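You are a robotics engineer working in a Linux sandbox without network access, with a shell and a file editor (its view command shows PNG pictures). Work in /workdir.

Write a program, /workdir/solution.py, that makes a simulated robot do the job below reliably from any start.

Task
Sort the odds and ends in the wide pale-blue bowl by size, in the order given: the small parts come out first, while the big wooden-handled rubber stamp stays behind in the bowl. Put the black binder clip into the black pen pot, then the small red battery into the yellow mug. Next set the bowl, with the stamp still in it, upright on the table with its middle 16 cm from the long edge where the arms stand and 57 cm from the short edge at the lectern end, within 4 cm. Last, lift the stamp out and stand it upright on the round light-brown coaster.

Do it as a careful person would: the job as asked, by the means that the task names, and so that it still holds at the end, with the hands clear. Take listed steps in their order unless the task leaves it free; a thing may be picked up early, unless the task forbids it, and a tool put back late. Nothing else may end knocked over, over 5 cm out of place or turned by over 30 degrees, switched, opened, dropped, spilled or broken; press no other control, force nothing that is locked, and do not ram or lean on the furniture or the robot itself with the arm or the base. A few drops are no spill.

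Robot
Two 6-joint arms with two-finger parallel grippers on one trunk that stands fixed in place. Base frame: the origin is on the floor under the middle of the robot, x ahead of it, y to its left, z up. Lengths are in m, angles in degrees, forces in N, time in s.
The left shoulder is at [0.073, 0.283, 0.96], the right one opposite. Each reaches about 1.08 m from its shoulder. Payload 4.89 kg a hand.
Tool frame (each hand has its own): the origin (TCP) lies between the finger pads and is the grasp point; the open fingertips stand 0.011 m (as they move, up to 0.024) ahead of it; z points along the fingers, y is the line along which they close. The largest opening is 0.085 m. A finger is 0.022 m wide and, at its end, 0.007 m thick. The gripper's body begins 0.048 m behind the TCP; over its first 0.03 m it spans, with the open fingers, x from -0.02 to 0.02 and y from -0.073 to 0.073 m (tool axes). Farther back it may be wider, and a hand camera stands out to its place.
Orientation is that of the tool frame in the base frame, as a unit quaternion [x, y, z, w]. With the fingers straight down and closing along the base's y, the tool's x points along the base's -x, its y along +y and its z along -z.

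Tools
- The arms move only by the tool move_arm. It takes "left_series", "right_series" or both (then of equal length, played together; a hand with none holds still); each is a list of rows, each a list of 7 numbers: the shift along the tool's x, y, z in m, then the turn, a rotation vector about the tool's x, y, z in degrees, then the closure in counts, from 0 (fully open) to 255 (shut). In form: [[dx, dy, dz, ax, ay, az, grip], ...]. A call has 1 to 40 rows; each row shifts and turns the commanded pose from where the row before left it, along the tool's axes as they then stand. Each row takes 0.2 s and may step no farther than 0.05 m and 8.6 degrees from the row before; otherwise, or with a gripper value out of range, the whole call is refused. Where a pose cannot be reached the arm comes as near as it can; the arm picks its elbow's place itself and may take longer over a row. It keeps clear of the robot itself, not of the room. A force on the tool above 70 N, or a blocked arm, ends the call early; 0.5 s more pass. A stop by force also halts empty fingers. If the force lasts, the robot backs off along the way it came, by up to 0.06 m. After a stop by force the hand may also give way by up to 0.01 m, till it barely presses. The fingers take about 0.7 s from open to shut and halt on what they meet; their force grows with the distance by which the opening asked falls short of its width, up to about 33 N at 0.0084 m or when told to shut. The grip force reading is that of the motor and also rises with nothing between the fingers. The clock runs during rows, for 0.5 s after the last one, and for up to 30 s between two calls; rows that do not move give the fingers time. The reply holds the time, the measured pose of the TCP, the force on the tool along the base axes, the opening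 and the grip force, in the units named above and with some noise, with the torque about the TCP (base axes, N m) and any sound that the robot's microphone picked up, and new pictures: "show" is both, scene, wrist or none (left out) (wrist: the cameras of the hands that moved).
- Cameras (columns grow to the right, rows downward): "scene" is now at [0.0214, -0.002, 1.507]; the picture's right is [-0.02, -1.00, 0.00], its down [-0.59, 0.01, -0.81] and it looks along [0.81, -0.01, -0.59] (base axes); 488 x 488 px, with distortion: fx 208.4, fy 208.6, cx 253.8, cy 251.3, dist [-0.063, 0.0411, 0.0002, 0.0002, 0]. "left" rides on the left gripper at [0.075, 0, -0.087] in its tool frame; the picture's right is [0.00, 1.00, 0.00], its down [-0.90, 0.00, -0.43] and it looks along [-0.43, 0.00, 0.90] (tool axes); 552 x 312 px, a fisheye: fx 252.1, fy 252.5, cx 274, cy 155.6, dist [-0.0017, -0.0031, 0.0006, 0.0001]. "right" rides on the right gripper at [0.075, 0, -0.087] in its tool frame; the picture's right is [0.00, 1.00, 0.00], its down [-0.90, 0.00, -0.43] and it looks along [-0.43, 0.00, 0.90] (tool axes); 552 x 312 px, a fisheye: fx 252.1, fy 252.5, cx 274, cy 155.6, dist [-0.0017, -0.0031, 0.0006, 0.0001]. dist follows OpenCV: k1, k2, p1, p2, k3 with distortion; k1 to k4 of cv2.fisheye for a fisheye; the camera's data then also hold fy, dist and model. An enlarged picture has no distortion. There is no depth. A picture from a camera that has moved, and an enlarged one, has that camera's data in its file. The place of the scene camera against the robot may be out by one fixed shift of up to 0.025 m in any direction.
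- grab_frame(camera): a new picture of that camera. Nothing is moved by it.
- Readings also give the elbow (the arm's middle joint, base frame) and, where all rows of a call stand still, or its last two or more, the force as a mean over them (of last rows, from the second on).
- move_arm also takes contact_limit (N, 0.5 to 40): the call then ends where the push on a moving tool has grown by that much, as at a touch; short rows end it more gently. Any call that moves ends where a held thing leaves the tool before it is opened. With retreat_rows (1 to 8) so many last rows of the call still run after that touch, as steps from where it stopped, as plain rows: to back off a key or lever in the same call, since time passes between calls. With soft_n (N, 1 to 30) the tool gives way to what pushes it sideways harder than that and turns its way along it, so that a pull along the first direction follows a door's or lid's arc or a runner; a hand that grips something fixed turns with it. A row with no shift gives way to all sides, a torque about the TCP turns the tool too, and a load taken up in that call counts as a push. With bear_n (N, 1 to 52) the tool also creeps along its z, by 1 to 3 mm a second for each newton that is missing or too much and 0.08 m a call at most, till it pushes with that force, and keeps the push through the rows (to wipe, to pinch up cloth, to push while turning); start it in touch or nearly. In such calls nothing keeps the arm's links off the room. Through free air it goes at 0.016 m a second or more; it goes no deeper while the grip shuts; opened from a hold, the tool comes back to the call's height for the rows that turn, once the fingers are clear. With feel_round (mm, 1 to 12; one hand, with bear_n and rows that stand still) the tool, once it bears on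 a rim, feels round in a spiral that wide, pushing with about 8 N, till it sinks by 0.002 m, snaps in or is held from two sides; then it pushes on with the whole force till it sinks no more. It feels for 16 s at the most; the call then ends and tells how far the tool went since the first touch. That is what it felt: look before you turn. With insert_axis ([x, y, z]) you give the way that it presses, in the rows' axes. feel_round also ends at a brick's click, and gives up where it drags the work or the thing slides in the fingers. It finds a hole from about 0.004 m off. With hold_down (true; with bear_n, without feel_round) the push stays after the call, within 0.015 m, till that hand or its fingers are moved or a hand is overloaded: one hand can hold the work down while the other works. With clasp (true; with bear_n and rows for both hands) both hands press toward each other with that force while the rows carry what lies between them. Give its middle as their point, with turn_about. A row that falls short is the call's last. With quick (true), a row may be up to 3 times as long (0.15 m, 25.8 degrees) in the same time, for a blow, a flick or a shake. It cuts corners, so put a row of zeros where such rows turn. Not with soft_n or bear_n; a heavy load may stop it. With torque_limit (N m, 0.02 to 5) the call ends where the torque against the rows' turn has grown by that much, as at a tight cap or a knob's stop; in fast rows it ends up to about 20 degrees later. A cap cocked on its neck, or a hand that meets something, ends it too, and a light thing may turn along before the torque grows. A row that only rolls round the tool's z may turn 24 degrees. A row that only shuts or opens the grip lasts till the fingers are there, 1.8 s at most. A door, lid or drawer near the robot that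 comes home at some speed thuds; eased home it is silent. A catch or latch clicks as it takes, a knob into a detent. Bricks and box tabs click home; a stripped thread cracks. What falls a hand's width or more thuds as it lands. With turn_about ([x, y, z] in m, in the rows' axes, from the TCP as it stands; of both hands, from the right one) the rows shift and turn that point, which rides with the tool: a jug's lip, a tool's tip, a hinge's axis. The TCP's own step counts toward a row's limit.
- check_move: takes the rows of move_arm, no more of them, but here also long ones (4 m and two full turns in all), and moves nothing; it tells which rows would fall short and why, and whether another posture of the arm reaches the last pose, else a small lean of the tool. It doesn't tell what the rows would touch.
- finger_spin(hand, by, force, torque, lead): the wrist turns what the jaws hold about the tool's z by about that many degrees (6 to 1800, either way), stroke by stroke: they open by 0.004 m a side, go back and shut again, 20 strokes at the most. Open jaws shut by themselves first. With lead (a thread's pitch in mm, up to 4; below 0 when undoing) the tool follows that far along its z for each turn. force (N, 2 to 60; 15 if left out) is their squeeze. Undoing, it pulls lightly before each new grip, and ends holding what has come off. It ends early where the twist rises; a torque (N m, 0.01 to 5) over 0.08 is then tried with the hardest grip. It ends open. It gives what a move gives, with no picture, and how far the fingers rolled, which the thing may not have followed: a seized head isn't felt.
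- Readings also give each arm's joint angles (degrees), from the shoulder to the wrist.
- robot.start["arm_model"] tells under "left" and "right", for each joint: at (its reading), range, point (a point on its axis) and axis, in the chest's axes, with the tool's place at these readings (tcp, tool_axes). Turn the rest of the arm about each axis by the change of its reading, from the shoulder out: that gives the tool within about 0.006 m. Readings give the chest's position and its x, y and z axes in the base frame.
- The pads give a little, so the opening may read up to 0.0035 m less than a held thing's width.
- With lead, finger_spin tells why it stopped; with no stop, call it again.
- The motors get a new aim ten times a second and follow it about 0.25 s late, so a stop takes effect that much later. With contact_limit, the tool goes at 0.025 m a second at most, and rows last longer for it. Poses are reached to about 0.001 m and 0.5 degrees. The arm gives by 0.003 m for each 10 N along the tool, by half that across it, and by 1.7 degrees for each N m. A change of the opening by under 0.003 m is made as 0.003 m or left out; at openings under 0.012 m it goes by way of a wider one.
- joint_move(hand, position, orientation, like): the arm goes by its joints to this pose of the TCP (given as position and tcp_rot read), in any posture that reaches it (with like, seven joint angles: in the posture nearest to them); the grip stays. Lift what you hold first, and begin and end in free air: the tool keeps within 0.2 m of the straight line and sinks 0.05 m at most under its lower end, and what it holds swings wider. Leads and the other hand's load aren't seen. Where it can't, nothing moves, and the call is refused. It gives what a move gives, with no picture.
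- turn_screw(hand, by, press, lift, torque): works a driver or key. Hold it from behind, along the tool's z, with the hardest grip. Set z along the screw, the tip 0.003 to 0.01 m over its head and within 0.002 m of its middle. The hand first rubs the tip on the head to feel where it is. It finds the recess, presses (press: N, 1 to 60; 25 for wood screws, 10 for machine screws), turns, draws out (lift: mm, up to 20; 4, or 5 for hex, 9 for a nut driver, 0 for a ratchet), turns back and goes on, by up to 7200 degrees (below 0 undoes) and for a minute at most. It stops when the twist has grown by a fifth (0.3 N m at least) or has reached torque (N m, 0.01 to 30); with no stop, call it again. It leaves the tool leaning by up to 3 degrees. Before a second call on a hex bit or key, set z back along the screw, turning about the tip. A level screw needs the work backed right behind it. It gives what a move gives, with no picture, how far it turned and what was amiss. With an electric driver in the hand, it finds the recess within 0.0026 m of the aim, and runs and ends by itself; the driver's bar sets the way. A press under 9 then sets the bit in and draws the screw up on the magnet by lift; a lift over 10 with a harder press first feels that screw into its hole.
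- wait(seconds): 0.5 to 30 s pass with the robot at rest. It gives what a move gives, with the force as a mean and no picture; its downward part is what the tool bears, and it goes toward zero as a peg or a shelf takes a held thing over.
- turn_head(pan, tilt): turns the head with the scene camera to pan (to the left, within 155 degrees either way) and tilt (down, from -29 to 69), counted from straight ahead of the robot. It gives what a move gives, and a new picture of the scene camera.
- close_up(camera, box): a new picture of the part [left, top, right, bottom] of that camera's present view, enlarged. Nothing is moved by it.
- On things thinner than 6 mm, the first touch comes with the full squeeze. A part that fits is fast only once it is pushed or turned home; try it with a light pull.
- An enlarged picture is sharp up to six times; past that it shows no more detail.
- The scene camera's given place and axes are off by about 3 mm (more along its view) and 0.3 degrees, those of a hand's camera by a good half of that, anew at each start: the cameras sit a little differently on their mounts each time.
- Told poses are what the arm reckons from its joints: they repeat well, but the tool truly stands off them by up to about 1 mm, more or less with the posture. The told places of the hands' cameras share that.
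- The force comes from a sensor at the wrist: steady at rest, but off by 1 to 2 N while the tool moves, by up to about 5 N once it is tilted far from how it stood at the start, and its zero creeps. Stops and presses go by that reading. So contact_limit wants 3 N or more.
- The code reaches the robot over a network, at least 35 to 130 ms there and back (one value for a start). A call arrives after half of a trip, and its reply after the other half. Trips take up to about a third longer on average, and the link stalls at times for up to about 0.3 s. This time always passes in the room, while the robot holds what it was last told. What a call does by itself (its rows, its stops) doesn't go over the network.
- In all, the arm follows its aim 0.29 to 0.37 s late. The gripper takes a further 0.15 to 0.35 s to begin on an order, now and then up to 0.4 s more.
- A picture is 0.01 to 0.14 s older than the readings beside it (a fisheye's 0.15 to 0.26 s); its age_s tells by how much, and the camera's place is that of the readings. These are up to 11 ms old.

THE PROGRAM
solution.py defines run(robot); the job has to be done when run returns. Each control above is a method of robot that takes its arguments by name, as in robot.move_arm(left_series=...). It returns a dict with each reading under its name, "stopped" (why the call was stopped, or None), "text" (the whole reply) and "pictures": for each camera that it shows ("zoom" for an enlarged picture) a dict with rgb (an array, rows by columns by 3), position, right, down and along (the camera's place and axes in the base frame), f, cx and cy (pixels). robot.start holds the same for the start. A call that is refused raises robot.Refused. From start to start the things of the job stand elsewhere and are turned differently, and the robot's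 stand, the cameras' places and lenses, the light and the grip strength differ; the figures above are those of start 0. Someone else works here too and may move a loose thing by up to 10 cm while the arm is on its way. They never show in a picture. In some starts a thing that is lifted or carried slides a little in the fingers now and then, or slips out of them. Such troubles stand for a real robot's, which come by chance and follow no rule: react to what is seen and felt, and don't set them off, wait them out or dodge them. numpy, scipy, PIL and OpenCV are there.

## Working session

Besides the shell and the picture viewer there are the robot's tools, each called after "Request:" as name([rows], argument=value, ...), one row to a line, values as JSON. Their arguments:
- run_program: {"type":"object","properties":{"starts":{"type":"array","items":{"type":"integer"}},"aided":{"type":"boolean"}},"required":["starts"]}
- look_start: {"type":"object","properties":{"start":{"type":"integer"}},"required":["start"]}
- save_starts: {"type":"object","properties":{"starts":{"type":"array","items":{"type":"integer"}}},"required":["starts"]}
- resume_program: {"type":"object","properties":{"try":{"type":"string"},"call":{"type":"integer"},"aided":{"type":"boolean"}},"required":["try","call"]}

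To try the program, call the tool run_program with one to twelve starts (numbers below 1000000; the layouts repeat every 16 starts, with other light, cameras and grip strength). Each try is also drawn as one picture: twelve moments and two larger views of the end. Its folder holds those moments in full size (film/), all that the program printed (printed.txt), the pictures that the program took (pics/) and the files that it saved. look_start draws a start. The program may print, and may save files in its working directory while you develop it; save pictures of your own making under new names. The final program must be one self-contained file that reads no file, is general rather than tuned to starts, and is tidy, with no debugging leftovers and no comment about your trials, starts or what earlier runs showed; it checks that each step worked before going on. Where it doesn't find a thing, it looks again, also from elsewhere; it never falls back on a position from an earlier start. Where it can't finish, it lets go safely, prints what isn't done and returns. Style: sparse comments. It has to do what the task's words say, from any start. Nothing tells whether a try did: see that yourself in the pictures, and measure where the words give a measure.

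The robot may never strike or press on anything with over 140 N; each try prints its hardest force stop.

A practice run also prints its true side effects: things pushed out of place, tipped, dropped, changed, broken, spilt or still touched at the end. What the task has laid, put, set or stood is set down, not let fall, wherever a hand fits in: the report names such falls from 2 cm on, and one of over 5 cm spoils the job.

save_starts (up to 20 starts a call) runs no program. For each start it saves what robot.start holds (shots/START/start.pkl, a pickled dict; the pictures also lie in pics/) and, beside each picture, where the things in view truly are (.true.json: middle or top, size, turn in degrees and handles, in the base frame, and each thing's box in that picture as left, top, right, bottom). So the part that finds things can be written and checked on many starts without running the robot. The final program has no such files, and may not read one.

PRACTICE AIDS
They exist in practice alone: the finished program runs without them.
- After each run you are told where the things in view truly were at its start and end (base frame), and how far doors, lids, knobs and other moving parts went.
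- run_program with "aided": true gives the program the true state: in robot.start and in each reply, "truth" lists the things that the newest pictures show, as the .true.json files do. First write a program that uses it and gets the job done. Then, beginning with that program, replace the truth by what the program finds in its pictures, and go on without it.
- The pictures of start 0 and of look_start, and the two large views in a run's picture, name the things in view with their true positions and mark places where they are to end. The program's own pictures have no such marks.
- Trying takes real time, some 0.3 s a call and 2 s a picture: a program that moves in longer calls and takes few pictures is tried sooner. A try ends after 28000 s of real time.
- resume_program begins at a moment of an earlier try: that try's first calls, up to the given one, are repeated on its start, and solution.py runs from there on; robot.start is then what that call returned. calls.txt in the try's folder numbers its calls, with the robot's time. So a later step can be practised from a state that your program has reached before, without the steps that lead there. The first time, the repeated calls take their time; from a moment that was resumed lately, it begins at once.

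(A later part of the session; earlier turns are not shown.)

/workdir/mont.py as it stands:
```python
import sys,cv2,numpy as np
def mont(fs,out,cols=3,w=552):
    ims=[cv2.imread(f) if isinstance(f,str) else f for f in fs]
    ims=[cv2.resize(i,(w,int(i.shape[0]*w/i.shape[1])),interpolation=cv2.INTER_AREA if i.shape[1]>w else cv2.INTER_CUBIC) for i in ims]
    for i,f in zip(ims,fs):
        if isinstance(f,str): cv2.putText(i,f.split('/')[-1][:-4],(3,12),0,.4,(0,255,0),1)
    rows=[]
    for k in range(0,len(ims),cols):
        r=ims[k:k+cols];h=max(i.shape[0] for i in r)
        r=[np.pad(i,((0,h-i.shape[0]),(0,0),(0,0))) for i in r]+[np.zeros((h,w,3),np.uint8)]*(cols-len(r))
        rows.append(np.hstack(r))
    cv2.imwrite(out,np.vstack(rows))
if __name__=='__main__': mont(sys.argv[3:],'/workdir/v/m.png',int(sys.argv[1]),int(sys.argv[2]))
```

```bash
cd /workdir; cmp solution.py /tmp/final_v1.py && echo same; cat runs/027_start118/calls.txt | awk '{printf "%s:%s:%s  ", $1,$2,$4} NR%8==0{print ""}'; echo; ls runs/027_start118/pics | grep png | tr '\n' ' '
```

```text
same
1:3.1:move_arm  2:6.6:move_arm  3:10.1:move_arm  4:10.2:close_up  5:14.8:move_arm  6:14.8:close_up  7:18.4:move_arm  8:19.5:turn_head  
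9:19.6:close_up  10:19.7:close_up  11:19.8:close_up  12:25.5:move_arm  13:25.6:close_up  14:29.4:move_arm  15:29.4:close_up  16:35.9:move_arm  
17:36.0:close_up  18:41.7:move_arm  19:47.6:move_arm  20:47.6:close_up  21:52.4:move_arm  22:55.1:move_arm  23:57.6:move_arm  24:62.5:move_arm  
25:62.6:close_up  26:66.3:move_arm  27:67.4:move_arm  28:69.7:move_arm  29:71.3:move_arm  30:74.1:move_arm  31:74.2:close_up  32:78.7:move_arm  
33:82.2:move_arm  34:82.2:close_up  35:87.2:move_arm  36:87.2:close_up  37:93.1:move_arm  38:93.2:close_up  39:98.6:move_arm  40:102.9:move_arm  
41:103.0:close_up  42:107.9:move_arm  43:110.8:move_arm  44:112.4:move_arm  45:113.6:move_arm  46:115.3:move_arm  47:117.0:move_arm  48:120.5:move_arm  
49:120.6:close_up  50:124.1:move_arm  51:124.2:close_up  52:129.2:move_arm  53:131.4:move_arm  54:131.5:close_up  55:136.4:move_arm  56:139.3:move_arm  
57:141.8:move_arm  58:147.1:move_arm  59:147.2:close_up  60:150.9:move_arm  61:152.6:move_arm  62:154.8:move_arm  63:156.7:move_arm  64:158.9:move_arm  
65:158.9:close_up  66:162.8:move_arm  67:166.7:move_arm  68:166.8:close_up  69:170.7:move_arm  70:170.8:close_up  71:173.4:move_arm  72:173.5:close_up  
73:176.3:move_arm  74:180.2:move_arm  75:180.2:close_up  76:184.6:move_arm  77:187.7:move_arm  78:189.6:move_arm  79:193.5:move_arm  80:195.7:move_arm  
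81:197.2:move_arm  82:199.7:move_arm  83:201.4:move_arm  84:203.9:move_arm  85:204.0:close_up  86:207.4:move_arm  87:207.5:close_up  88:213.3:move_arm  
89:214.6:move_arm  90:214.7:close_up  91:218.4:move_arm  92:218.4:close_up  93:221.1:move_arm  94:221.2:close_up  95:224.0:move_arm  96:230.3:move_arm  
97:230.4:close_up  98:233.8:move_arm  99:236.5:move_arm  100:238.8:move_arm  101:241.8:move_arm  102:245.1:move_arm  103:246.4:move_arm  104:246.5:close_up  
105:252.3:move_arm  106:252.4:close_up  107:254.5:move_arm  108:254.6:close_up  109:256.7:move_arm  110:256.8:close_up  111:259.1:move_arm  112:259.1:close_up  
113:261.4:move_arm  114:261.5:close_up  115:264.2:move_arm  116:264.2:close_up  117:267.1:move_arm  118:267.2:close_up  119:269.7:move_arm  120:269.7:close_up  
121:272.8:move_arm  122:272.9:close_up  123:276.8:move_arm  124:278.1:move_arm  125:278.2:close_up  126:280.9:move_arm  127:280.9:close_up  128:283.9:move_arm  
129:285.6:move_arm  130:287.0:move_arm  131:288.6:move_arm  132:288.6:close_up  133:291.3:move_arm  134:291.4:close_up  135:294.5:move_arm  136:294.6:close_up  
137:320.6:move_arm  138:324.6:move_arm  139:324.7:close_up  140:328.2:move_arm  141:330.9:move_arm  142:332.7:move_arm  143:336.2:move_arm  144:338.9:move_arm  
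145:340.2:move_arm  146:342.5:move_arm  147:344.1:move_arm  148:348.9:move_arm  149:349.0:close_up  150:351.7:move_arm  151:351.8:close_up  152:354.6:move_arm  
153:354.7:close_up  154:361.4:move_arm  155:368.0:move_arm  156:368.1:close_up  157:373.5:move_arm  158:381.4:move_arm  159:383.3:move_arm  160:389.0:move_arm  
161:391.6:move_arm  162:392.9:move_arm  163:395.2:move_arm  164:396.6:move_arm  165:400.4:move_arm  166:400.4:close_up  167:403.4:move_arm  168:403.5:close_up  
169:406.7:move_arm  170:406.8:close_up  171:410.4:move_arm  172:412.5:move_arm  173:412.5:close_up  174:416.2:move_arm  175:419.5:move_arm  176:421.4:move_arm  
177:422.9:move_arm  178:425.5:move_arm  179:427.0:move_arm  180:429.3:move_arm  181:430.8:move_arm  182:434.5:move_arm  183:434.6:close_up  184:437.4:move_arm  
185:437.5:close_up  186:440.7:move_arm  187:440.8:close_up  188:444.4:move_arm  189:447.9:move_arm  190:448.0:close_up  191:451.6:move_arm  192:454.9:move_arm  
193:456.8:move_arm  194:458.7:move_arm  195:461.3:move_arm  196:462.6:move_arm  197:464.9:move_arm  198:466.5:move_arm  199:470.9:move_arm  200:470.9:close_up  
201:473.8:move_arm  202:473.8:close_up  203:477.1:move_arm  204:477.1:close_up  205:481.3:move_arm  206:487.8:move_arm  207:487.8:close_up  208:491.5:move_arm  
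209:495.4:move_arm  210:497.2:move_arm  211:498.7:move_arm  212:501.4:move_arm  213:502.9:move_arm  214:505.1:move_arm  215:506.6:move_arm  216:508.9:move_arm  
217:509.0:close_up  218:512.1:move_arm  219:512.2:close_up  220:515.1:move_arm  221:515.1:close_up  222:519.1:move_arm  223:523.7:move_arm  224:523.8:close_up  
225:527.5:move_arm  226:535.8:move_arm  227:537.7:move_arm  228:539.3:move_arm  229:541.9:move_arm  230:543.2:move_arm  231:545.4:move_arm  232:547.1:move_arm  
233:551.5:move_arm  234:551.6:close_up  235:554.6:move_arm  236:554.7:close_up  237:557.9:move_arm  238:558.0:close_up  239:562.0:move_arm  240:565.3:move_arm  
241:565.4:close_up  242:569.1:move_arm  243:572.0:move_arm  244:573.8:move_arm  245:575.3:move_arm  246:577.6:move_arm  247:578.6:move_arm  248:579.9:move_arm  
249:581.9:move_arm  250:583.4:move_arm  251:587.8:move_arm  252:587.8:close_up  253:590.8:move_arm  254:590.9:close_up  255:594.1:move_arm  256:594.2:close_up  
257:598.3:move_arm  258:601.6:move_arm  259:601.7:close_up  260:605.4:move_arm  261:608.3:move_arm  262:610.1:move_arm  263:611.8:move_arm  264:614.4:move_arm  
265:615.7:move_arm  266:618.0:move_arm  267:619.5:move_arm  268:623.8:move_arm  269:623.9:close_up  270:627.0:move_arm  271:627.1:close_up  272:630.3:move_arm  
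273:630.4:close_up  274:637.0:move_arm  
000_left.png 000_right.png 000_scene.png 005_zoom.png 008_zoom.png 010_scene.png 011_zoom.png 012_zoom.png 013_zoom.png 016_zoom.png 018_zoom.png 021_zoom.png 026_zoom.png 033_zoom.png 040_zoom.png 044_zoom.png 047_zoom.png 050_zoom.png 054_zoom.png 065_zoom.png 067_zoom.png 071_zoom.png 078_zoom.png 085_zoom.png 089_zoom.png 091_zoom.png 093_zoom.png 097_zoom.png 109_zoom.png 111_zoom.png 115_zoom.png 117_zoom.png 119_zoom.png 123_zoom.png 131_zoom.png 133_zoom.png 135_zoom.png 137_zoom.png 140_zoom.png 142_zoom.png 144_zoom.png 146_zoom.png 148_zoom.png 151_zoom.png 154_zoom.png 156_zoom.png 162_zoom.png 164_zoom.png 166_zoom.png 170_zoom.png 181_zoom.png 183_zoom.png 185_zoom.png 189_zoom.png 200_zoom.png 203_zoom.png 205_zoom.png 208_zoom.png 219_zoom.png 221_zoom.png 223_zoom.png 226_zoom.png 237_zoom.png 240_zoom.png 242_zoom.png 245_zoom.png 256_zoom.png 258_zoom.png 260_zoom.png 263_zoom.png 274_zoom.png 276_zoom.png 279_zoom.png 282_zoom.png 294_zoom.png 296_zoom.png 298_zoom.png 301_zoom.png 312_zoom.png 314_zoom.png 316_zoom.png 
```

View /workdir/runs/027_start118/film.png

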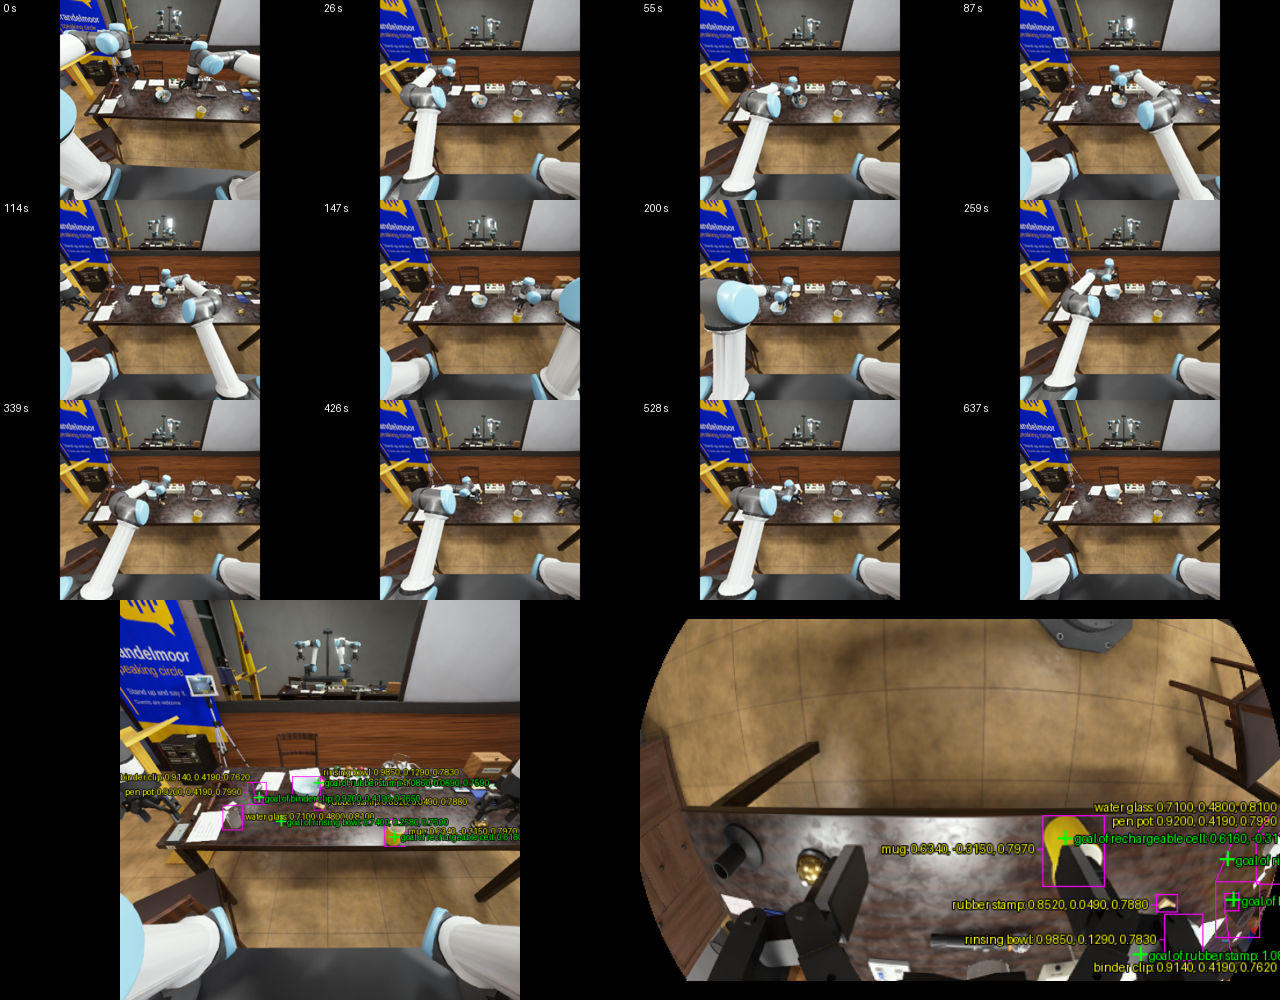

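```bash
cd /workdir; wc -l src/*; cat build.sh; cat src/f_job.py | head -420
```

```text
    45 src/a_head.py
   209 src/b_geom.py
   198 src/c_match.py
   182 src/c_vision.py
   344 src/d_plan.py
    25 src/dev_drop.py
    34 src/dev_exp.py
    29 src/dev_fault.py
    89 src/dev_log.py
    87 src/e_arms.py
    58 src/e_eyes.py
   228 src/e_scout.py
   312 src/f_job.py
   114 src/stage1.py
  1954 total
#!/bin/bash
cd /workdir; out=solution.py; : > $out; first=1
for f in a_head b_geom c_vision c_match d_plan e_arms e_eyes e_scout f_job "$@"; do
  [ -z "$first" ] && printf '\n\n' >> $out; first=; cat src/$f.py >> $out; done
python -c "import ast;ast.parse(open('solution.py').read())"; wc -l $out
# ---------------------------------------------------------------- the job

STEPS = {"clip": "the binder clip is not in the pen pot", "battery": "the battery is not in the mug",
         "bowl": "the bowl is not in its place", "stamp": "the stamp does not stand on the coaster"}
DETOUR = {"pot": "bowl", "mug": "bowl", "coaster": "spare"}
CARRY_HEIGHTS = {"clip": (0.12, 0.17), "battery": (0.12, 0.17),
                 "bowl": (0.03, 0.06, 0.125, 0.17), "stamp": (0.028, 0.05, 0.08, 0.12, 0.17)}
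LIFT = {"bowl": 0.03, "stamp": 0.03}
YAWS = turn(Z, np.arange(0, 360, 10.0))
TRIES = 9


class Job:
    def __init__(self, robot):
        self.arms = Arms(robot)
        self.scout = Scout(robot, self.arms)
        self.things = self.scout.things
        self.finished, self.missed, self.pushed = set(), [], []
        self.grasp = self.way_out = self.doubted = self.spare = None

    def work(self):
        self.scout.survey()
        for name in [*STEPS, "bowl"]:
            self.see_to(name)
            if name == "battery":
                self.spare = self.things["bowl"].p

    def see_to(self, name):
        """Looks, and acts, until the thing is seen to be where it belongs."""
        if name not in self.finished:
            self.look_ahead(name)
        self.finished.discard(name)
        for attempt in range(TRIES + 1):
            self.locate(name)
            strayed = name == "bowl" and "stamp" not in self.finished and not self.scout.is_in("stamp", "bowl")
            if self.in_place(name) and not strayed:
                self.finished.add(name)
                return
            if attempt == TRIES:
                raise Stuck(f"the {name} could not be moved")
            if name == "stamp" and not self.in_place("bowl"):
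                self.see_to("bowl")
            elif strayed:
                self.bring("stamp", "bowl")
            else:
                self.bring(name, TARGET[name])

    def goal(self):
        return apply(self.scout.table, np.array([[FROM_LONG_EDGE, -FROM_SHORT_EDGE, 0]]))[0]

    def in_place(self, name):
        pose = self.things[name]
        if name == "bowl":
            return apart(pose.p, self.goal()) < 0.028
        if name == "stamp":
            return angle(pose.R[:, 2], Z) < 10 and apart(pose.p, self.things["coaster"].p) < 0.022
        return self.scout.is_in(name, TARGET[name])

    def hand_for(self, name):
        ends = [self.things[n].p for n in (name if name in self.things else "bowl", TARGET[name]) if n in self.things]
        return nearer_hand(np.mean(ends if len(ends) == 2 else [*ends, self.goal()], 0))

    def look_ahead(self, name):
        if name == "bowl":
            picture = self.scout.look(self.hand_for(name), self.goal(), 0.34, 0.22)
            for other in self.things.keys() & set(TARGET.values()):
                self.scout.notice(other, picture, self.things[other].p, 0.11)
        else:
            self.scout.find_round(self.hand_for(name), TARGET[name])

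    def locate(self, name):
        hand = self.hand_for(name)
        if name != "bowl":
            self.scout.find_small(hand, name)
        elif "stamp" in self.finished:
            self.scout.find_round(hand, name)
        else:
            inside = self.scout.is_in("stamp", "bowl")
            self.scout.find_small(hand, "stamp")
            if not inside:
                self.scout.find_round(hand, name)

    def aim(self, name, target):
        if target in ("pot", "mug"):
            return Aim(target, None, 0, 0)
        if target == "table":
            poses = spread(disc(self.goal(), 0.02, 0.01), UPRIGHT[None])
            return Aim(target, poses, 250 * apart(poses.p, self.goal()), 0.03)
        if target == "spare":
            return self.righting
        floor = on_table(self.things[target].p, ROUND[target].floor)
        if target == "coaster":
            return Aim(target, spread(floor[None], YAWS), 0, 0.025)
        poses = lying(name, disc(floor, 0.025, 0.025), resting(name))
        return Aim(target, poses, angle(poses.R[..., 2], Z) / 30, 0.09)

    @cached_property
    def righting(self):
        """A fallen stamp is stood up where the bowl was, or first laid there so that it can be."""
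        upright = Aim("spare", spread(self.spare[None], YAWS), 0, 0.04)
        laid = lying("stamp", self.spare[None], resting("stamp")[::2])
        laid = pick_out(laid, laid.R[:, 2, 2] < 0.5)
        onward = [self.choose("stamp", upright, {**self.things, "stamp": pose})[0] for pose in map(Pose, *laid)]
        poses = Pose(*map(np.concatenate, zip(upright.poses, laid, Pose(laid.p, laid.R @ turn(Z, 180.0)))))
        return Aim("spare", poses, np.concatenate([np.zeros(len(YAWS)), 13 - np.array(onward * 2)]), 0.04)

    def choose(self, name, aim, things):
        """The grasp that is best both for taking the thing and for putting it down, after its score."""
        best, first, ways = (-np.inf, None), self.hand_for(name), pinches(name, things[name])
        strange = apart(things[name].p, self.spare) if aim.target == "spare" else 0  # unknown things may stand near
        for hand in sorted(SIDE, key=lambda other: other != first):
            for grasp in plan_grasps(hand, name, things, ways, 500 if aim.poses else 6, self.missed):
                if aim.poses and grasp.score + BEST_PLACE - np.min(aim.costs) <= best[0]:
                    break
                place = plan_placing(name, grasp, compose(inverse(grasp.pose), things[name]), things, aim)
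                if place:
                    risk = 2 * (hand != first) + strange * max(angle(grasp.pose.R[:, 2], -Z) - 15, 0) / 2
                    risk += Rotation.from_matrix(grasp.pose.R.T @ place.pose.R).magnitude() / 3
                    best = max(best, (grasp.score + place.score - risk, grasp), key=lambda choice: choice[0])
        return best

    def plan(self, name, target):
        """The aim and the grasp; what lies awkwardly is first put where it can be taken anew."""
        fallen = target == "coaster" and angle(self.things[name].R[:, 2], Z) > 20
        aim = self.aim(name, "spare" if fallen else target)
        _, grasp = self.choose(name, aim, self.things)
        if aim.target in DETOUR and (not grasp or grasp.score < 0):
            detour = self.aim(name, DETOUR[aim.target])
            _, other = self.choose(name, detour, self.things)
            if other and (not grasp or other.score > grasp.score + 3):
                return detour, other
        return aim, grasp

    def way_to_free(self, name, grasp):
        """A nudge, if a small thing lies too close to a wall or to the stamp to be taken well."""
        misses = sum(norm(pose.p - self.things[name].p) < 0.04 for pose in self.missed)
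        if name in ("bowl", "stamp") or (grasp and grasp.score > 1 + 2 * misses):
            return None
        movable = self.scout.within("bowl") if self.scout.is_in(name, "bowl") else [name]
        options = [nudge for thing in movable for nudge in nudges(thing, self.things, self.scout.on_top, self.pushed)]
        nudge = plan_nudge(self.hand_for(name), name, self.things, options)
        return nudge if nudge and (not grasp or nudge.score > grasp.score - 2 * misses) else None

    def bring(self, name, target):
        aim, grasp = self.plan(name, target)
        nudge = self.way_to_free(name, grasp)
        self.grasp = nudge.press if nudge else grasp
        try:
            if nudge:
                (self.move_aside if nudge.name == "stamp" else self.push)(nudge)
            elif grasp:
                self.take(name, grasp, 0.078 if name == "stamp" and self.scout.is_in(name, "bowl") else LIFT.get(name))
                self.deliver(name, aim, grasp)
        except Lost as lost:
            self.fell(*lost.args)
        except Setback:
            pass
        self.back_off()

    def fell(self, name, pose):
        self.scout.put(name, Pose(on_table(pose.p), UPRIGHT if name == "bowl" else pose.R))

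    def unmoved(self, hand, names):
        """Whether the hand, from where it is, sees the things where they were."""
        first = names[0]
        picture = self.scout.eyes.from_hand(hand, middle_of(first, self.things[first]), 0.1)
        unsure = 0.004 * (self.scout.eyes.error[hand] is None)
        for name in names:
            pose = self.things[name]
            fit = self.scout.eyes.fit_near(name, self.scout.clear_view(name, picture), pose)
            there = credible(name, fit, 0.7) if name in SOLID else fit.outline > 0.32
            if not there or apart(fit.pose.p, pose.p) > (0.003 if name in SOLID else 0.005) + unsure:
                return False
        return True

    def approach(self, name, grasp):
        hand, pose = grasp.hand, self.things[name]
        self.arms.open(hand, grasp.gap)
        if not self.scout.go(hand, grasp.hover):
            self.missed.append(grasp.pose)
            raise Setback
        confirmed = self.doubted is not None and norm(self.doubted.p - pose.p) < 0.003
        if not confirmed and not self.unmoved(hand, ["bowl", name] if self.scout.is_in(name, "bowl") else [name]):
            self.doubted = pose
            raise Setback
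        self.way_out = grasp.hover

    def move_aside(self, nudge):
        """Shifts the stamp within the bowl, just clear of its floor."""
        grasp, self.missed = nudge.press, []
        self.take(nudge.name, grasp, nudge.lift)
        there = compose(nudge.motion, grasp.pose)
        self.arms.feel(grasp.hand, shifted(there, nudge.lift * Z))
        self.set_down(grasp, there)

    def push(self, nudge):
        arms, name, press, hand = self.arms, nudge.name, nudge.press, nudge.press.hand
        self.approach(name, press)
        self.missed, self.pushed = [], [*self.pushed, press.pose]
        arms.feel(hand, shifted(press.pose, 0.006 * press.pose.R[:, 2]), 3.0)
        if norm(arms.pose(hand).p - press.pose.p) < 0.01:
            arms.follow(hand, [shifted(arms.pose(hand), nudge.lift * Z)])
            end = compose(nudge.motion, arms.pose(hand))
            arms.feel(hand, shifted(end, 0.004 * unit(end.p - arms.pose(hand).p)), 8.0)
            self.things[name] = compose(nudge.motion, self.things[name])
            self.way_out = compose(compose(arms.pose(hand), inverse(press.pose)), press.hover)

    def take(self, name, grasp, lift):
        arms, hand, pose = self.arms, grasp.hand, self.things[name]
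        self.approach(name, grasp)
        arms.feel(hand, grasp.pose)
        if norm(arms.pose(hand).p - grasp.pose.p) < 0.003:
            arms.shut(hand, grasp.width)
            if max(0.0015, 0.8 * grasp.width - 0.003) < arms.gap(hand) < grasp.width + 0.004:
                arms.load[hand] = Load(name, compose(inverse(arms.pose(hand)), pose), arms.gap(hand))
                arms.follow(hand, [shifted(grasp.pose, lift * Z) if lift else grasp.hover], 0.02)
                self.way_out = None
                return
        self.missed.append(grasp.pose)
        raise Setback

    def carry(self, hand, goal):
        """Slowly and no higher than need be: past the bowl's rim, the stamp comes down to the table at once."""
        name, held, _ = self.arms.load[hand]
        here, bowl, heights = self.arms.pose(hand), self.things["bowl"].p, CARRY_HEIGHTS[name]
        stamp, things = compose(here, held), self.scout.obstacles(hand)
        leaving = name == "stamp" and stamp.R[2, 2] > 0.9 and apart(here.p, bowl) < 0.08 and apart(goal.p, bowl) > 0.2
        for veer in (0.0, 20.0, -20.0, 40.0, -40.0) if leaving else ():
            outside = on_table(bowl + 0.145 * turn(Z, veer) @ unit(on_table(goal.p) - bowl), heights[0])
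            low = shifted(here, outside - stamp.p)
            room = min(clearance(low, self.arms.balls(hand), things), wrist_clearance(hand, low, things))
            if room > 0.018 and posture(hand, low).slack > 0:
                self.scout.go(hand, low, heights[2:], 0.022)
                break
        return self.scout.go(hand, goal, heights, 0.022)

    def deliver(self, name, aim, grasp):
        hand, target = grasp.hand, aim.target
        sure = target not in ROUND
        for _ in range(4):
            place = plan_placing(name, grasp, self.arms.load[hand].held, self.things, aim)
            if not place or not self.carry(hand, place.hover):
                return
            if sure or self.unmoved(hand, [target]):
                if self.set_down(grasp, place.pose) if aim.poses else self.insert(grasp, place):
                    return
                self.arms.follow(hand, [place.hover], 0.02)
            if target in ROUND:
                before = self.things[target]
                self.scout.find_round(hand, target)
                aim, sure = self.aim(name, target), apart(self.things[target].p, before.p) < 0.004

    def insert(self, grasp, place):
        self.way_out = place.hover
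        self.grasp = grasp._replace(gap=grasp.width + RELEASE)  # wider, the fingers would jam
        self.arms.feel(grasp.hand, place.pose, 3.0)
        if norm(self.arms.pose(grasp.hand).p - place.pose.p) > 0.012:
            return False
        self.release(grasp.hand, self.grasp.gap)
        return True

    def set_down(self, grasp, pose):
        """Lowers the thing until it is borne; it may hang lower in the fingers than it did."""
        arms, hand, name = self.arms, grasp.hand, self.arms.load[grasp.hand].name
        for _ in range(4):
            before = arms.pose(hand).p[2]
            touched = arms.feel(hand, shifted(pose, -0.012 * Z), 3.5)
            now = arms.pose(hand).p[2]
            if not touched or now < pose.p[2] + 0.004 or before - now < 0.002:
                break
        if now > pose.p[2] + 0.034:
            return False
        self.way_out = withdrawn(name, arms.pose(hand), hand_balls(grasp.gap))
        self.release(hand, grasp.gap)
        return True

    def release(self, hand, gap):
        load = self.arms.load[hand]
        pose = compose(self.arms.pose(hand), load.held)
        self.arms.open(hand, gap)
        self.scout.put(load.name, Pose(on_table(pose.p), UPRIGHT) if load.name == "bowl" else pose)

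    def back_off(self):
        """Puts back what is still held, and takes the hand out of the way."""
        if not self.grasp:
            return
        grasp, hand = self.grasp, self.grasp.hand
        if self.arms.load[hand]:
            try:
                self.carry(hand, shifted(grasp.pose, 0.03 * Z))
                self.set_down(grasp, grasp.pose)
            except Lost as lost:
                self.fell(*lost.args)
        if self.arms.grip[hand] == SHUT:
            self.arms.open(hand, grasp.gap)
        if self.way_out:
            self.arms.follow(hand, [self.way_out], 0.02)
        self.arms.open(hand, WIDE_OPEN)
        self.grasp = self.way_out = None


def run(robot):
    job = Job(robot)
    try:
        job.work()
    except Exception as trouble:  # whatever stops the job, nothing may stay in the hands
        print(f"Stopped: {trouble}.")
        job.back_off()
    for hand in SIDE:
        job.scout.park(hand)
    left = [text for name, text in STEPS.items() if name not in job.finished]
    print("Not done: " + "; ".join(left) + "." if left else "All done.")
```

```bash
cd /workdir; P=runs/027_start118/pics; python mont.py 6 275 $P/{109,111,115,117,119,123,131,133,135,137,140,142,144,146,148,151,154,156,162,164,166,170,181,183,185,189,200,203,205,208}_zoom.png
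```

```text
(no output)
```

View /workdir/v/m.png

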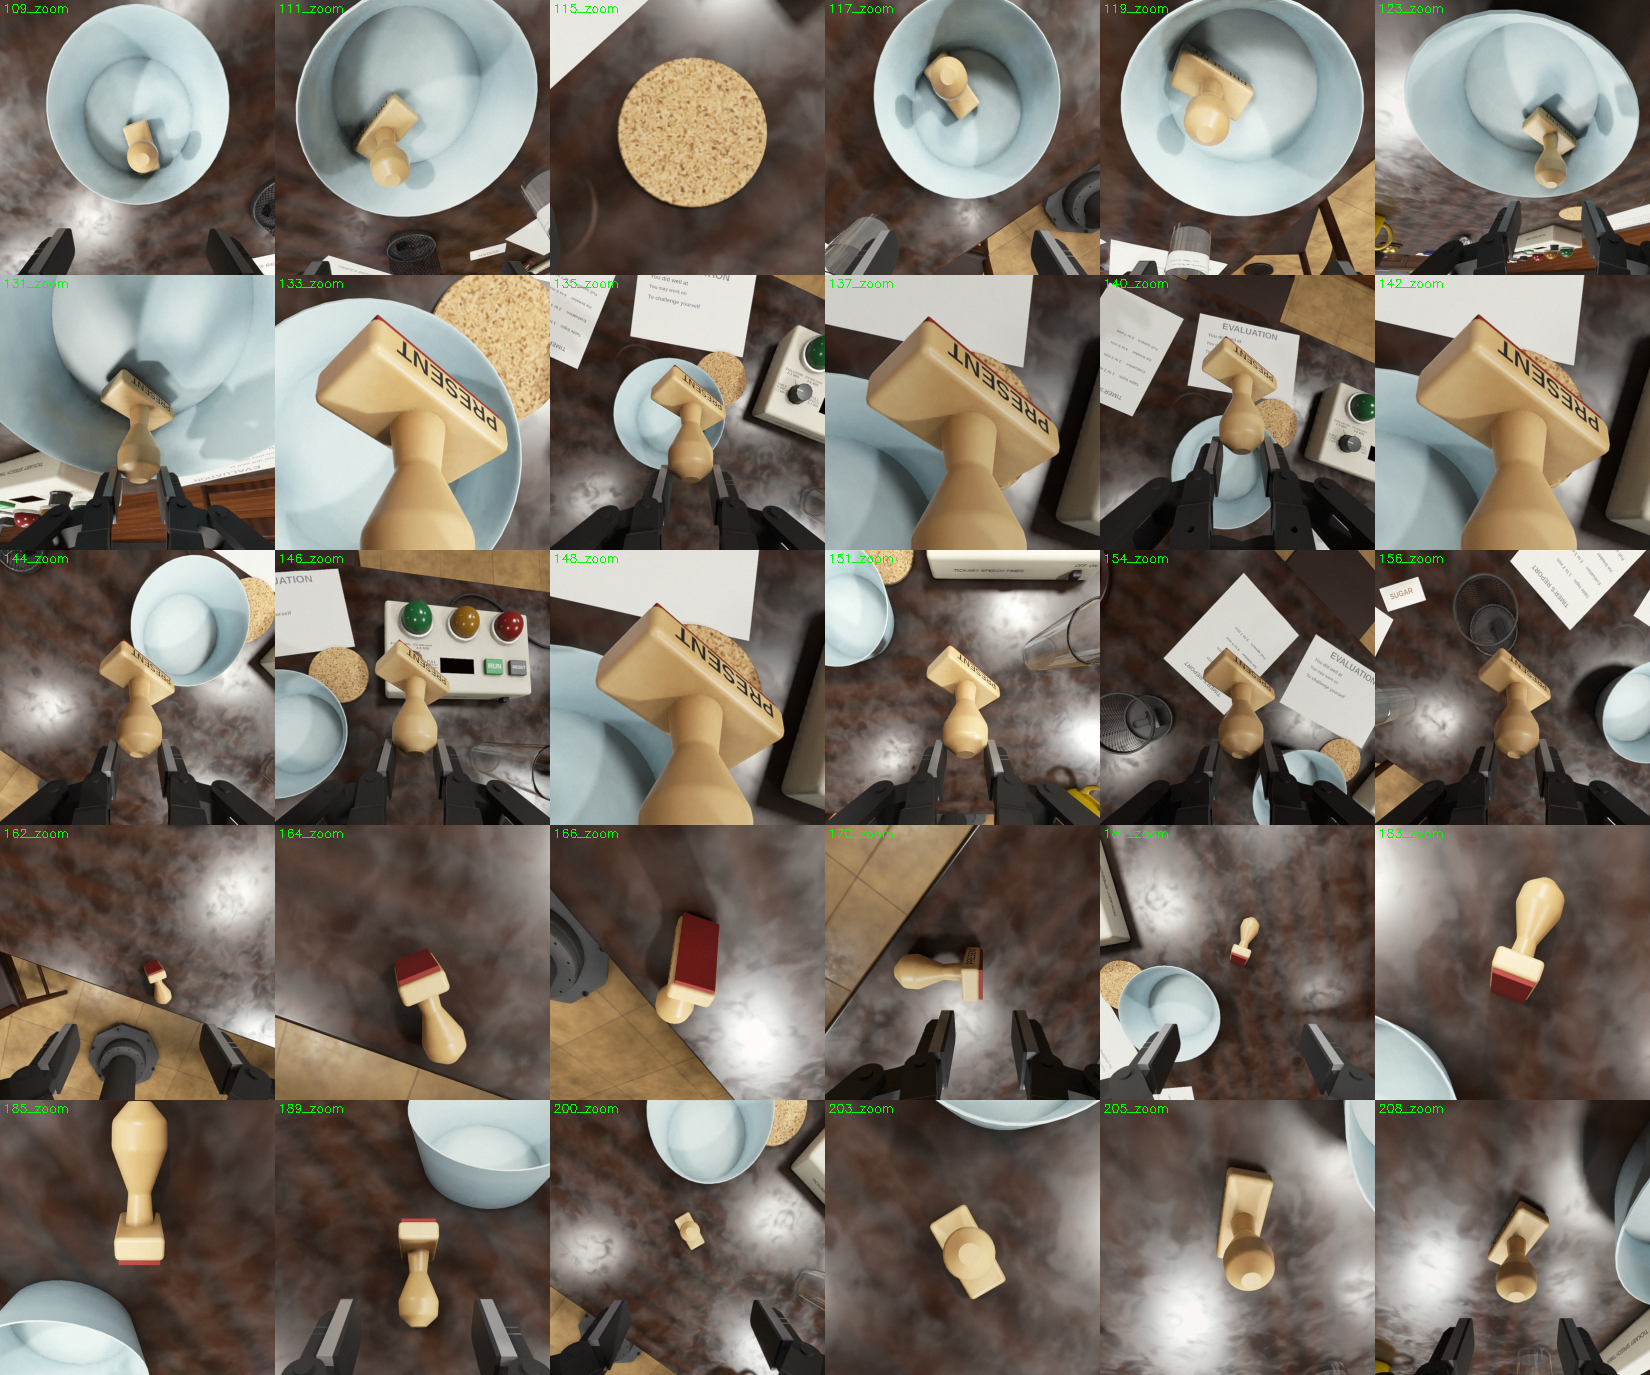

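```bash
cd /workdir; cat src/e_scout.py src/e_eyes.py src/e_arms.py
```

```text
# ---------------------------------------------------------------- finding things

class Stuck(Exception):
    """The job cannot go on."""


STRAY = {"clip": 0.2, "battery": 0.65, "stamp": 0.4}  # how far from where it was last known a thing can have got


class Scout:
    """Keeps track of where things are, by taking the hands' cameras to them."""

    def __init__(self, robot, arms):
        self.arms, self.eyes = arms, Eyes(robot, arms)
        self.things, self.table, self.unseen = {}, None, set(SOLID)

    def obstacles(self, hand):
        load = self.arms.load[hand]
        return without(self.things, load.name, *self.within(load.name)) if load else self.things

    def is_in(self, name, vessel):
        return (name in self.things and vessel in self.things
                and apart(middle_of(name, self.things[name]), self.things[vessel].p) < ROUND[vessel].radius - 0.004)

    def within(self, vessel):
        return [name for name in SOLID if vessel in ROUND and self.is_in(name, vessel)]

    def put(self, name, pose):
        for inside in self.within(name):
            self.things[inside] = compose(compose(pose, inverse(self.things[name])), self.things[inside])
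        self.things[name] = pose

    def park(self, hand):
        return self.arms.travel(hand, Pose(PARKING * [1, SIDE[hand], 1], DOWN), self.obstacles(hand))

    def go(self, hand, pose, heights=(HEADROOM, 0.2), step=0.04):
        for other in SIDE.keys() - {hand}:
            self.park(other)
        return self.arms.travel(hand, pose, self.obstacles(hand), heights, step)

    def look(self, hand, target, distance, radius, **wishes):
        """A picture of the target by that hand, or by the other if it is out of reach and nothing is held."""
        for hand in [hand] if self.arms.load[hand] else sorted(SIDE, key=lambda other: other != hand):
            here, balls = self.arms.pose(hand), self.arms.balls(hand)
            pose = plan_view(hand, here, self.obstacles(hand), target, distance, balls, **wishes)
            if pose is not None:
                self.go(hand, pose)
                return self.eyes.from_hand(hand, target, radius)
        return None

    def look_again(self, first, target, radius, **wishes):
        other = self.look(first.hand, target, 0.22, radius, unlike=[unit(target - first.position)], **wishes)
        return [first, other] if other else [first]

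    def on_top(self, points, margin=0.0):
        x, y = np.moveaxis(apply(inverse(self.table), points)[..., :2], -1, 0)
        return (x > margin) & (x < TABLE_DEPTH - margin) & (y < -margin)

    def top_only(self, picture, place, radius):
        around = disc(on_table(place), radius, 0.01)
        return picture.masked(around[self.on_top(around, -0.005)], keep=True)

    def sweep(self, hand, first, reach=np.inf):
        """Wide views of the table, outward from the first place."""
        x, y = grid(np.arange(0.1, 0.6, 0.2), np.arange(-1.5, -0.05, 0.2))
        places = apply(self.table, np.column_stack([x, y, 0 * x]))
        places = places[apart(places, first) < reach + 0.08]
        for place in [on_table(first), *places[np.argsort(apart(places, first))]]:
            picture = self.look(hand if self.arms.load[hand] else nearer_hand(place), place, 0.34, 0.2)
            if picture:
                yield picture, place

    def survey(self):
        for hand in SIDE:
            self.park(hand)
        self.find_table()
        self.park("left")
        targets = [apply(self.table, np.array([[0.3, y, 0]]))[0] for y in (-0.35, -0.75, -1.15)]
        pictures = self.eyes.from_head(targets, 0.33)
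        for name in ("bowl", "mug", "pot", "coaster", "tall glass", "glass"):
            fits = [fit_round(name, picture, target, 0.4, self.on_top) for picture, target in zip(pictures, targets)]
            fits = [fit for fit in fits if credible(name, fit)]
            if fits:
                pose = self.things[name] = max(fits, key=merit).pose
                pictures = [picture.masked(apply(pose, LOOKS[name].lines.at * 1.08)) for picture in pictures]

    def find_table(self):
        """Measures the table's near corner at the lectern end, which is to the robot's left."""
        for xy in ((0.62, 0.76), (0.62, 0.6), (0.5, 0.9), (0.75, 0.9), (0.45, 0.65)):
            corner = self.look("left", on_table(xy), 0.42, 0.32)
            fit = fit_table([corner], on_table(xy)) if corner else None
            if credible("table", fit):
                edge = self.look("left", apply(fit.pose, np.array([[0.03, -FROM_SHORT_EDGE, 0]]))[0], 0.42, 0.32)
                pictures = [corner, edge] if edge else [corner]
                fit = refine(LOOKS["table"], pictures, single(fit.pose), 0.008, RESTS, 0.001)
                if credible("table", fit):
                    self.table = fit.pose
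                    return
        raise Stuck("the corner of the table is not to be seen")

    def notice(self, name, picture, middle, radius):
        picture = picture and self.clear_view(name, picture)
        fit = picture and fit_round(name, picture, middle, radius, self.on_top)
        if not fit:
            return False
        fit = self.eyes.fit_near(name, picture, fit.pose, 0.008)
        expected = name in self.things and apart(fit.pose.p, self.things[name].p) < 0.012
        seen = credible(name, fit, 0.75 if expected else 1.0)
        if seen:
            self.put(name, self.things.get(name, fit.pose)._replace(p=fit.pose.p))
        return seen

    def clear_view(self, name, picture):
        if name == "coaster":
            for other in self.things.keys() & VESSELS:
                picture = picture.masked(apply(self.things[other], LOOKS[other].lines.at))
        return picture

    def find_round(self, hand, name):
        """Returns a close picture from above, with the thing in its middle."""
        def close_look():
            for _ in range(3):
                aim = self.things[name].p
                picture = self.look(hand, aim + 0.6 * ROUND[name].height * Z, 0.22, ROUND[name].radius + 0.035)
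                if not self.notice(name, picture, aim, 0.11):
                    break
                at = self.things[name].p
                if apart(at, aim) < 0.025:
                    self.things[name] = Pose(at, handle_turn(picture, at) if name == "mug" else UPRIGHT)
                    return picture
            return None

        picture = close_look() if name in self.things else None
        if picture:
            return picture
        for wide, place in self.sweep(hand, self.things[name].p if name in self.things else self.arms.pose(hand).p):
            picture = self.notice(name, wide, place, 0.2) and close_look()
            if picture:
                return picture
        raise Stuck(f"the {name} is not to be seen")

    def look_into_bowl(self, hand, wanted, share=1.0):
        """Finds the bowl and, of the wanted things, those that are in it."""
        for _ in range(3):
            above = self.find_round(hand, "bowl")
            bowl, fresh = self.things["bowl"], self.eyes.error[above.hand] is None
            pictures = self.look_again(above, bowl.p + 0.03 * Z, 0.1, reverse=fresh)
            if fresh and len(pictures) == 2 and pictures[1].hand == above.hand:
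                self.eyes.calibrate(above.hand, pictures, bowl)
            fits = [self.eyes.fit_near("bowl", picture, bowl) for picture in pictures]
            if credible("bowl", fits[-1]) and apart(fits[0].pose.p, fits[-1].pose.p) < 0.008:
                break
        self.put("bowl", Pose(np.mean([fit.pose.p for fit in fits], 0), UPRIGHT))
        rim = self.things["bowl"].p + ring(ROUND["bowl"].inner, ROUND["bowl"].height, 24)
        inside, found = [picture.masked(rim, keep=True) for picture in pictures], []
        for name in sorted(wanted, reverse=True):
            fit = fit_small(name, pictures if name == "stamp" else inside, self.things, self.things["bowl"].p, 0.066)
            if credible(name, fit, share):
                self.things[name] = fit.pose
                self.unseen.discard(name)
                found.append(name)
                if name == "stamp":
                    inside = [picture.behind(placed(fit.pose, thing_balls(name)), 0.0015) for picture in inside]
        return found

    def look_into(self, hand, name, vessel):
        """Whether the thing is in the pot or the mug: it shows as sharp edges on the plain floor, or by its red."""
        picture, shape = self.find_round(hand, vessel), ROUND[vessel]
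        at = self.things[vessel].p
        mouth = picture.masked(at + ring(shape.inner - 0.003, shape.height, 24), keep=True)
        floor = mouth.masked(at + ring(shape.inner - 0.007, shape.floor, 24), keep=True)
        pixel = norm(at - picture.position) / picture.f / MM
        edges = floor.free[norm(picture.edges) > 0.85].sum() * pixel
        red = (mouth.free * picture.colours["red"]).sum() * pixel ** 2
        there = edges > 100 or (name == "battery" and red > 25)
        if there:
            self.things[name] = pick_out(lying(name, on_table(at, shape.floor)[None], UPRIGHT[None]), 0)
        return there

    def look_at(self, hand, name, place):
        """Whether the thing lies or stands in the open near this place."""
        for _ in range(2):
            above = self.look(hand, place + 0.02 * Z, 0.22, 0.085)
            if not above:
                break
            pictures = self.look_again(above, place + 0.02 * Z, 0.085)
            pictures = [self.top_only(picture, place, 0.16) for picture in pictures]
            fit = fit_small(name, pictures, self.things, place, 0.055)
            seen = on_table(middle_of(name, fit.pose))
            if credible(name, fit) and apart(seen, place) < 0.04:
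                self.things[name] = fit.pose
                return True
            if not credible(name, fit, 0.75) or apart(seen, place) < 0.02:
                break
            place = seen
        return False

    def find_small(self, hand, name):
        """Looks where the thing was last known to be, and from there outward."""
        if name not in self.things:
            self.things[name] = self.things.get("bowl", self.arms.pose(hand))
        last = on_table(middle_of(name, self.things[name]))
        others = sorted({*self.within("bowl"), *self.unseen} - {name})

        def in_vessel(vessel):
            if vessel == "bowl":
                return name in self.look_into_bowl(hand, [name, *others])
            if vessel == "coaster":
                self.find_round(hand, vessel)
                return self.look_at(hand, name, self.things[vessel].p)
            return self.look_into(hand, name, vessel)

        def possible(points):
            return self.on_top(points) & (apart(points, last) < STRAY[name])

        homes = [vessel for vessel in (TARGET[name], "bowl") if vessel in self.things]
        near = [vessel for vessel in homes if apart(last, self.things[vessel].p) < ROUND[vessel].radius + 0.04]
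        del self.things[name]
        if any(in_vessel(vessel) for vessel in near):
            return
        for n, (picture, place) in enumerate(self.sweep(hand, last, STRAY[name])):
            for spot in spots_like(name, self.top_only(picture, place, 0.28), self.things, place, 0.18, possible):
                if self.look_at(picture.hand, name, spot):
                    return
            if n == 0 and any(in_vessel(vessel) for vessel in homes):
                return
        if not any(name in self.look_into_bowl(either, [name, *others], 0.75) for either in SIDE):
            raise Stuck(f"the {name} is not to be seen")
# ---------------------------------------------------------------- the eyes

CAMERA_SLACK = 0.013


def camera_pose(view):
    return Pose(np.array(view["position"], float), np.column_stack([view["right"], view["down"], view["along"]]))


class Eyes:
    def __init__(self, robot, arms):
        self.robot, self.arms = robot, arms
        self.views = dict(robot.start["pictures"])
        self.mount = {hand: compose(inverse(arms.pose(hand)), camera_pose(self.views[hand])) for hand in SIDE}
        self.error = {hand: None for hand in SIDE}

    def zoom(self, camera, where, target, radius):
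        view = self.views[camera]
        size = np.array(view["rgb"].shape[1::-1])
        ray = (target - where.p) @ where.R
        spot = unit(ray[:2]) * np.radians(angle(ray, Z)) if camera in SIDE else ray[:2] / ray[2]
        middle = np.clip(view["f"] * spot + [view["cx"], view["cy"]], 20, size - 20)
        half = np.clip(view["f"] * radius / norm(ray), 46, 190)
        box = np.clip([middle - half, middle + half], 0, size)
        return self.robot.close_up(camera=camera, box=box.astype(int).ravel().tolist())["pictures"]["zoom"]

    def from_head(self, targets, radius):
        self.views["scene"] = self.robot.turn_head(pan=0, tilt=42)["pictures"]["scene"]
        return [Picture(self.zoom("scene", camera_pose(self.views["scene"]), target, radius)) for target in targets]

    def from_hand(self, hand, target, radius):
        pose = self.arms.pose(hand)
        picture = Picture(self.zoom(hand, compose(pose, self.mount[hand]), target, radius))
        picture = picture.behind(placed(pose, self.arms.balls(hand)), 0.002)
        picture.hand, picture.tool = hand, pose.R
        if self.error[hand] is not None:
            picture.position += pose.R @ self.error[hand]
        return picture

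    def fit_near(self, name, picture, pose, step=0.004):
        """Until it is calibrated, a camera may be nearer or farther than it is told to be."""
        freedom = FLOATS if self.error[picture.hand] is None else SLIDES
        fit = refine(LOOKS[name], [picture], single(pose), step, freedom,
                     possible=lambda poses: np.abs(poses.p[:, 2] - pose.p[2]) < CAMERA_SLACK)
        sight = middle_of(name, fit.pose) - picture.position
        return fit._replace(pose=shifted(fit.pose, sight * (pose.p - fit.pose.p)[2] / sight[2]))

    def calibrate(self, hand, pictures, bowl):
        """Finds how far the camera sits off its told place, from views of the bowl with the hand turned round."""
        fits = [refine(LOOKS["bowl"], [picture], single(bowl), 0.008, FLOATS) for picture in pictures]
        system = np.vstack([np.hstack([-picture.tool, UPRIGHT[:, :2]]) for picture in pictures] + [0.2 * np.eye(3, 5)])
        seen = np.concatenate([fit.pose.p - bowl.p for fit in fits] + [np.zeros(3)])
        solution = np.linalg.lstsq(system, seen, rcond=None)[0]
        sound = norm(solution[:3]) < CAMERA_SLACK and norm(system @ solution - seen) < 0.004
        if sound and all(credible("bowl", fit) for fit in fits):
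            self.error[hand] = solution[:3]
            for picture in pictures:
                picture.position += picture.tool @ solution[:3]
# ---------------------------------------------------------------- the arms

Load = namedtuple("Load", "name held gap")


class Setback(Exception):
    """A step went amiss and can be tried again."""


class Lost(Setback):
    """The held thing has left the fingers; its name and its last pose are given."""


class Arms:
    def __init__(self, robot):
        self.robot, self.state = robot, robot.start
        self.grip = {hand: 0 for hand in SIDE}
        self.load = {hand: None for hand in SIDE}

    def pose(self, hand):
        return Pose(np.array(self.state[hand + "_position"], float),
                    Rotation.from_quat(self.state[hand + "_tcp_rot"]).as_matrix())

    def gap(self, hand):
        return self.state[hand + "_finger_gap"]

    def balls(self, hand):
        load = self.load[hand]
        return with_load(self.gap(hand), load.name, load.held) if load else hand_balls(self.gap(hand))

    def send(self, hand, rows, **options):
        self.state = self.robot.move_arm(**{hand + "_series": rows}, **options)
        load, stopped = self.load[hand], self.state["stopped"]
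        if load and (self.gap(hand) < 0.3 * load.gap or "left the tool" in (stopped or "")):
            self.load[hand] = None
            raise Lost(load.name, compose(self.pose(hand), load.held))
        return stopped

    def follow(self, hand, corners, step=0.04, degrees=8.0, **options):
        """Moves through the corners with soft ends; tells why it was stopped, if it was."""
        here = self.pose(hand)
        way = route(hand, [here, *corners], step / 8, degrees / 8)
        marks, n = [0], len(way.p)
        while marks[-1] < n:
            left = n - marks[-1]
            marks.append(marks[-1] + min(left, 8, 3 * len(marks), max(2, left // 2)))
        rows = []
        for i in marks[1:]:
            to = pick_out(way, i - 1)
            move = compose(inverse(here), to)
            rotation = Rotation.from_matrix(move.R).as_rotvec(degrees=True)
            rows.append([*move.p.tolist(), *rotation.tolist(), self.grip[hand]])
            here = to
        if not options:
            rows.append([0.0] * 6 + [self.grip[hand]])
        for i in range(0, len(rows), 40):
            stopped = self.send(hand, rows[i:i + 40], **options)
            if stopped:
                return stopped
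        return None

    def feel(self, hand, goal, limit=4.0):
        """Moves slowly to the goal; true if it touched something on the way."""
        return bool(self.follow(hand, [goal], 0.016, contact_limit=limit))

    def travel(self, hand, goal, things, heights=(HEADROOM, 0.2), step=0.04):
        for _ in range(3):
            here = self.pose(hand)
            off = norm(goal.p - here.p), Rotation.from_matrix(here.R.T @ goal.R).magnitude()
            if off[0] < 0.002 and off[1] < 0.015:
                return True
            near = off[0] < 0.07 and off[1] < 0.6
            corners = plan_route(hand, here, goal, self.balls(hand), things, (0.0, *heights) if near else heights)
            self.follow(hand, corners[1:], step)
        return norm(goal.p - self.pose(hand).p) < 0.004

    def open(self, hand, gap):
        self.load[hand] = None
        self.grip[hand] = int(np.clip(round(SHUT * (1 - gap / WIDE_OPEN)), 0, SHUT))
        self.send(hand, [[0.0] * 6 + [self.grip[hand]]])

    def shut(self, hand, width):
        """Closes in small steps, so as not to flick the thing, and then with full force."""
        steps = range(self.grip[hand] + 11, int(SHUT * (1 - (width - 0.004) / WIDE_OPEN)), 11)
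        counts = [c for c in steps if c < SHUT - 10]
        self.grip[hand] = SHUT
        self.send(hand, [[0.0] * 6 + [c] for c in counts + [SHUT] * 4])
```

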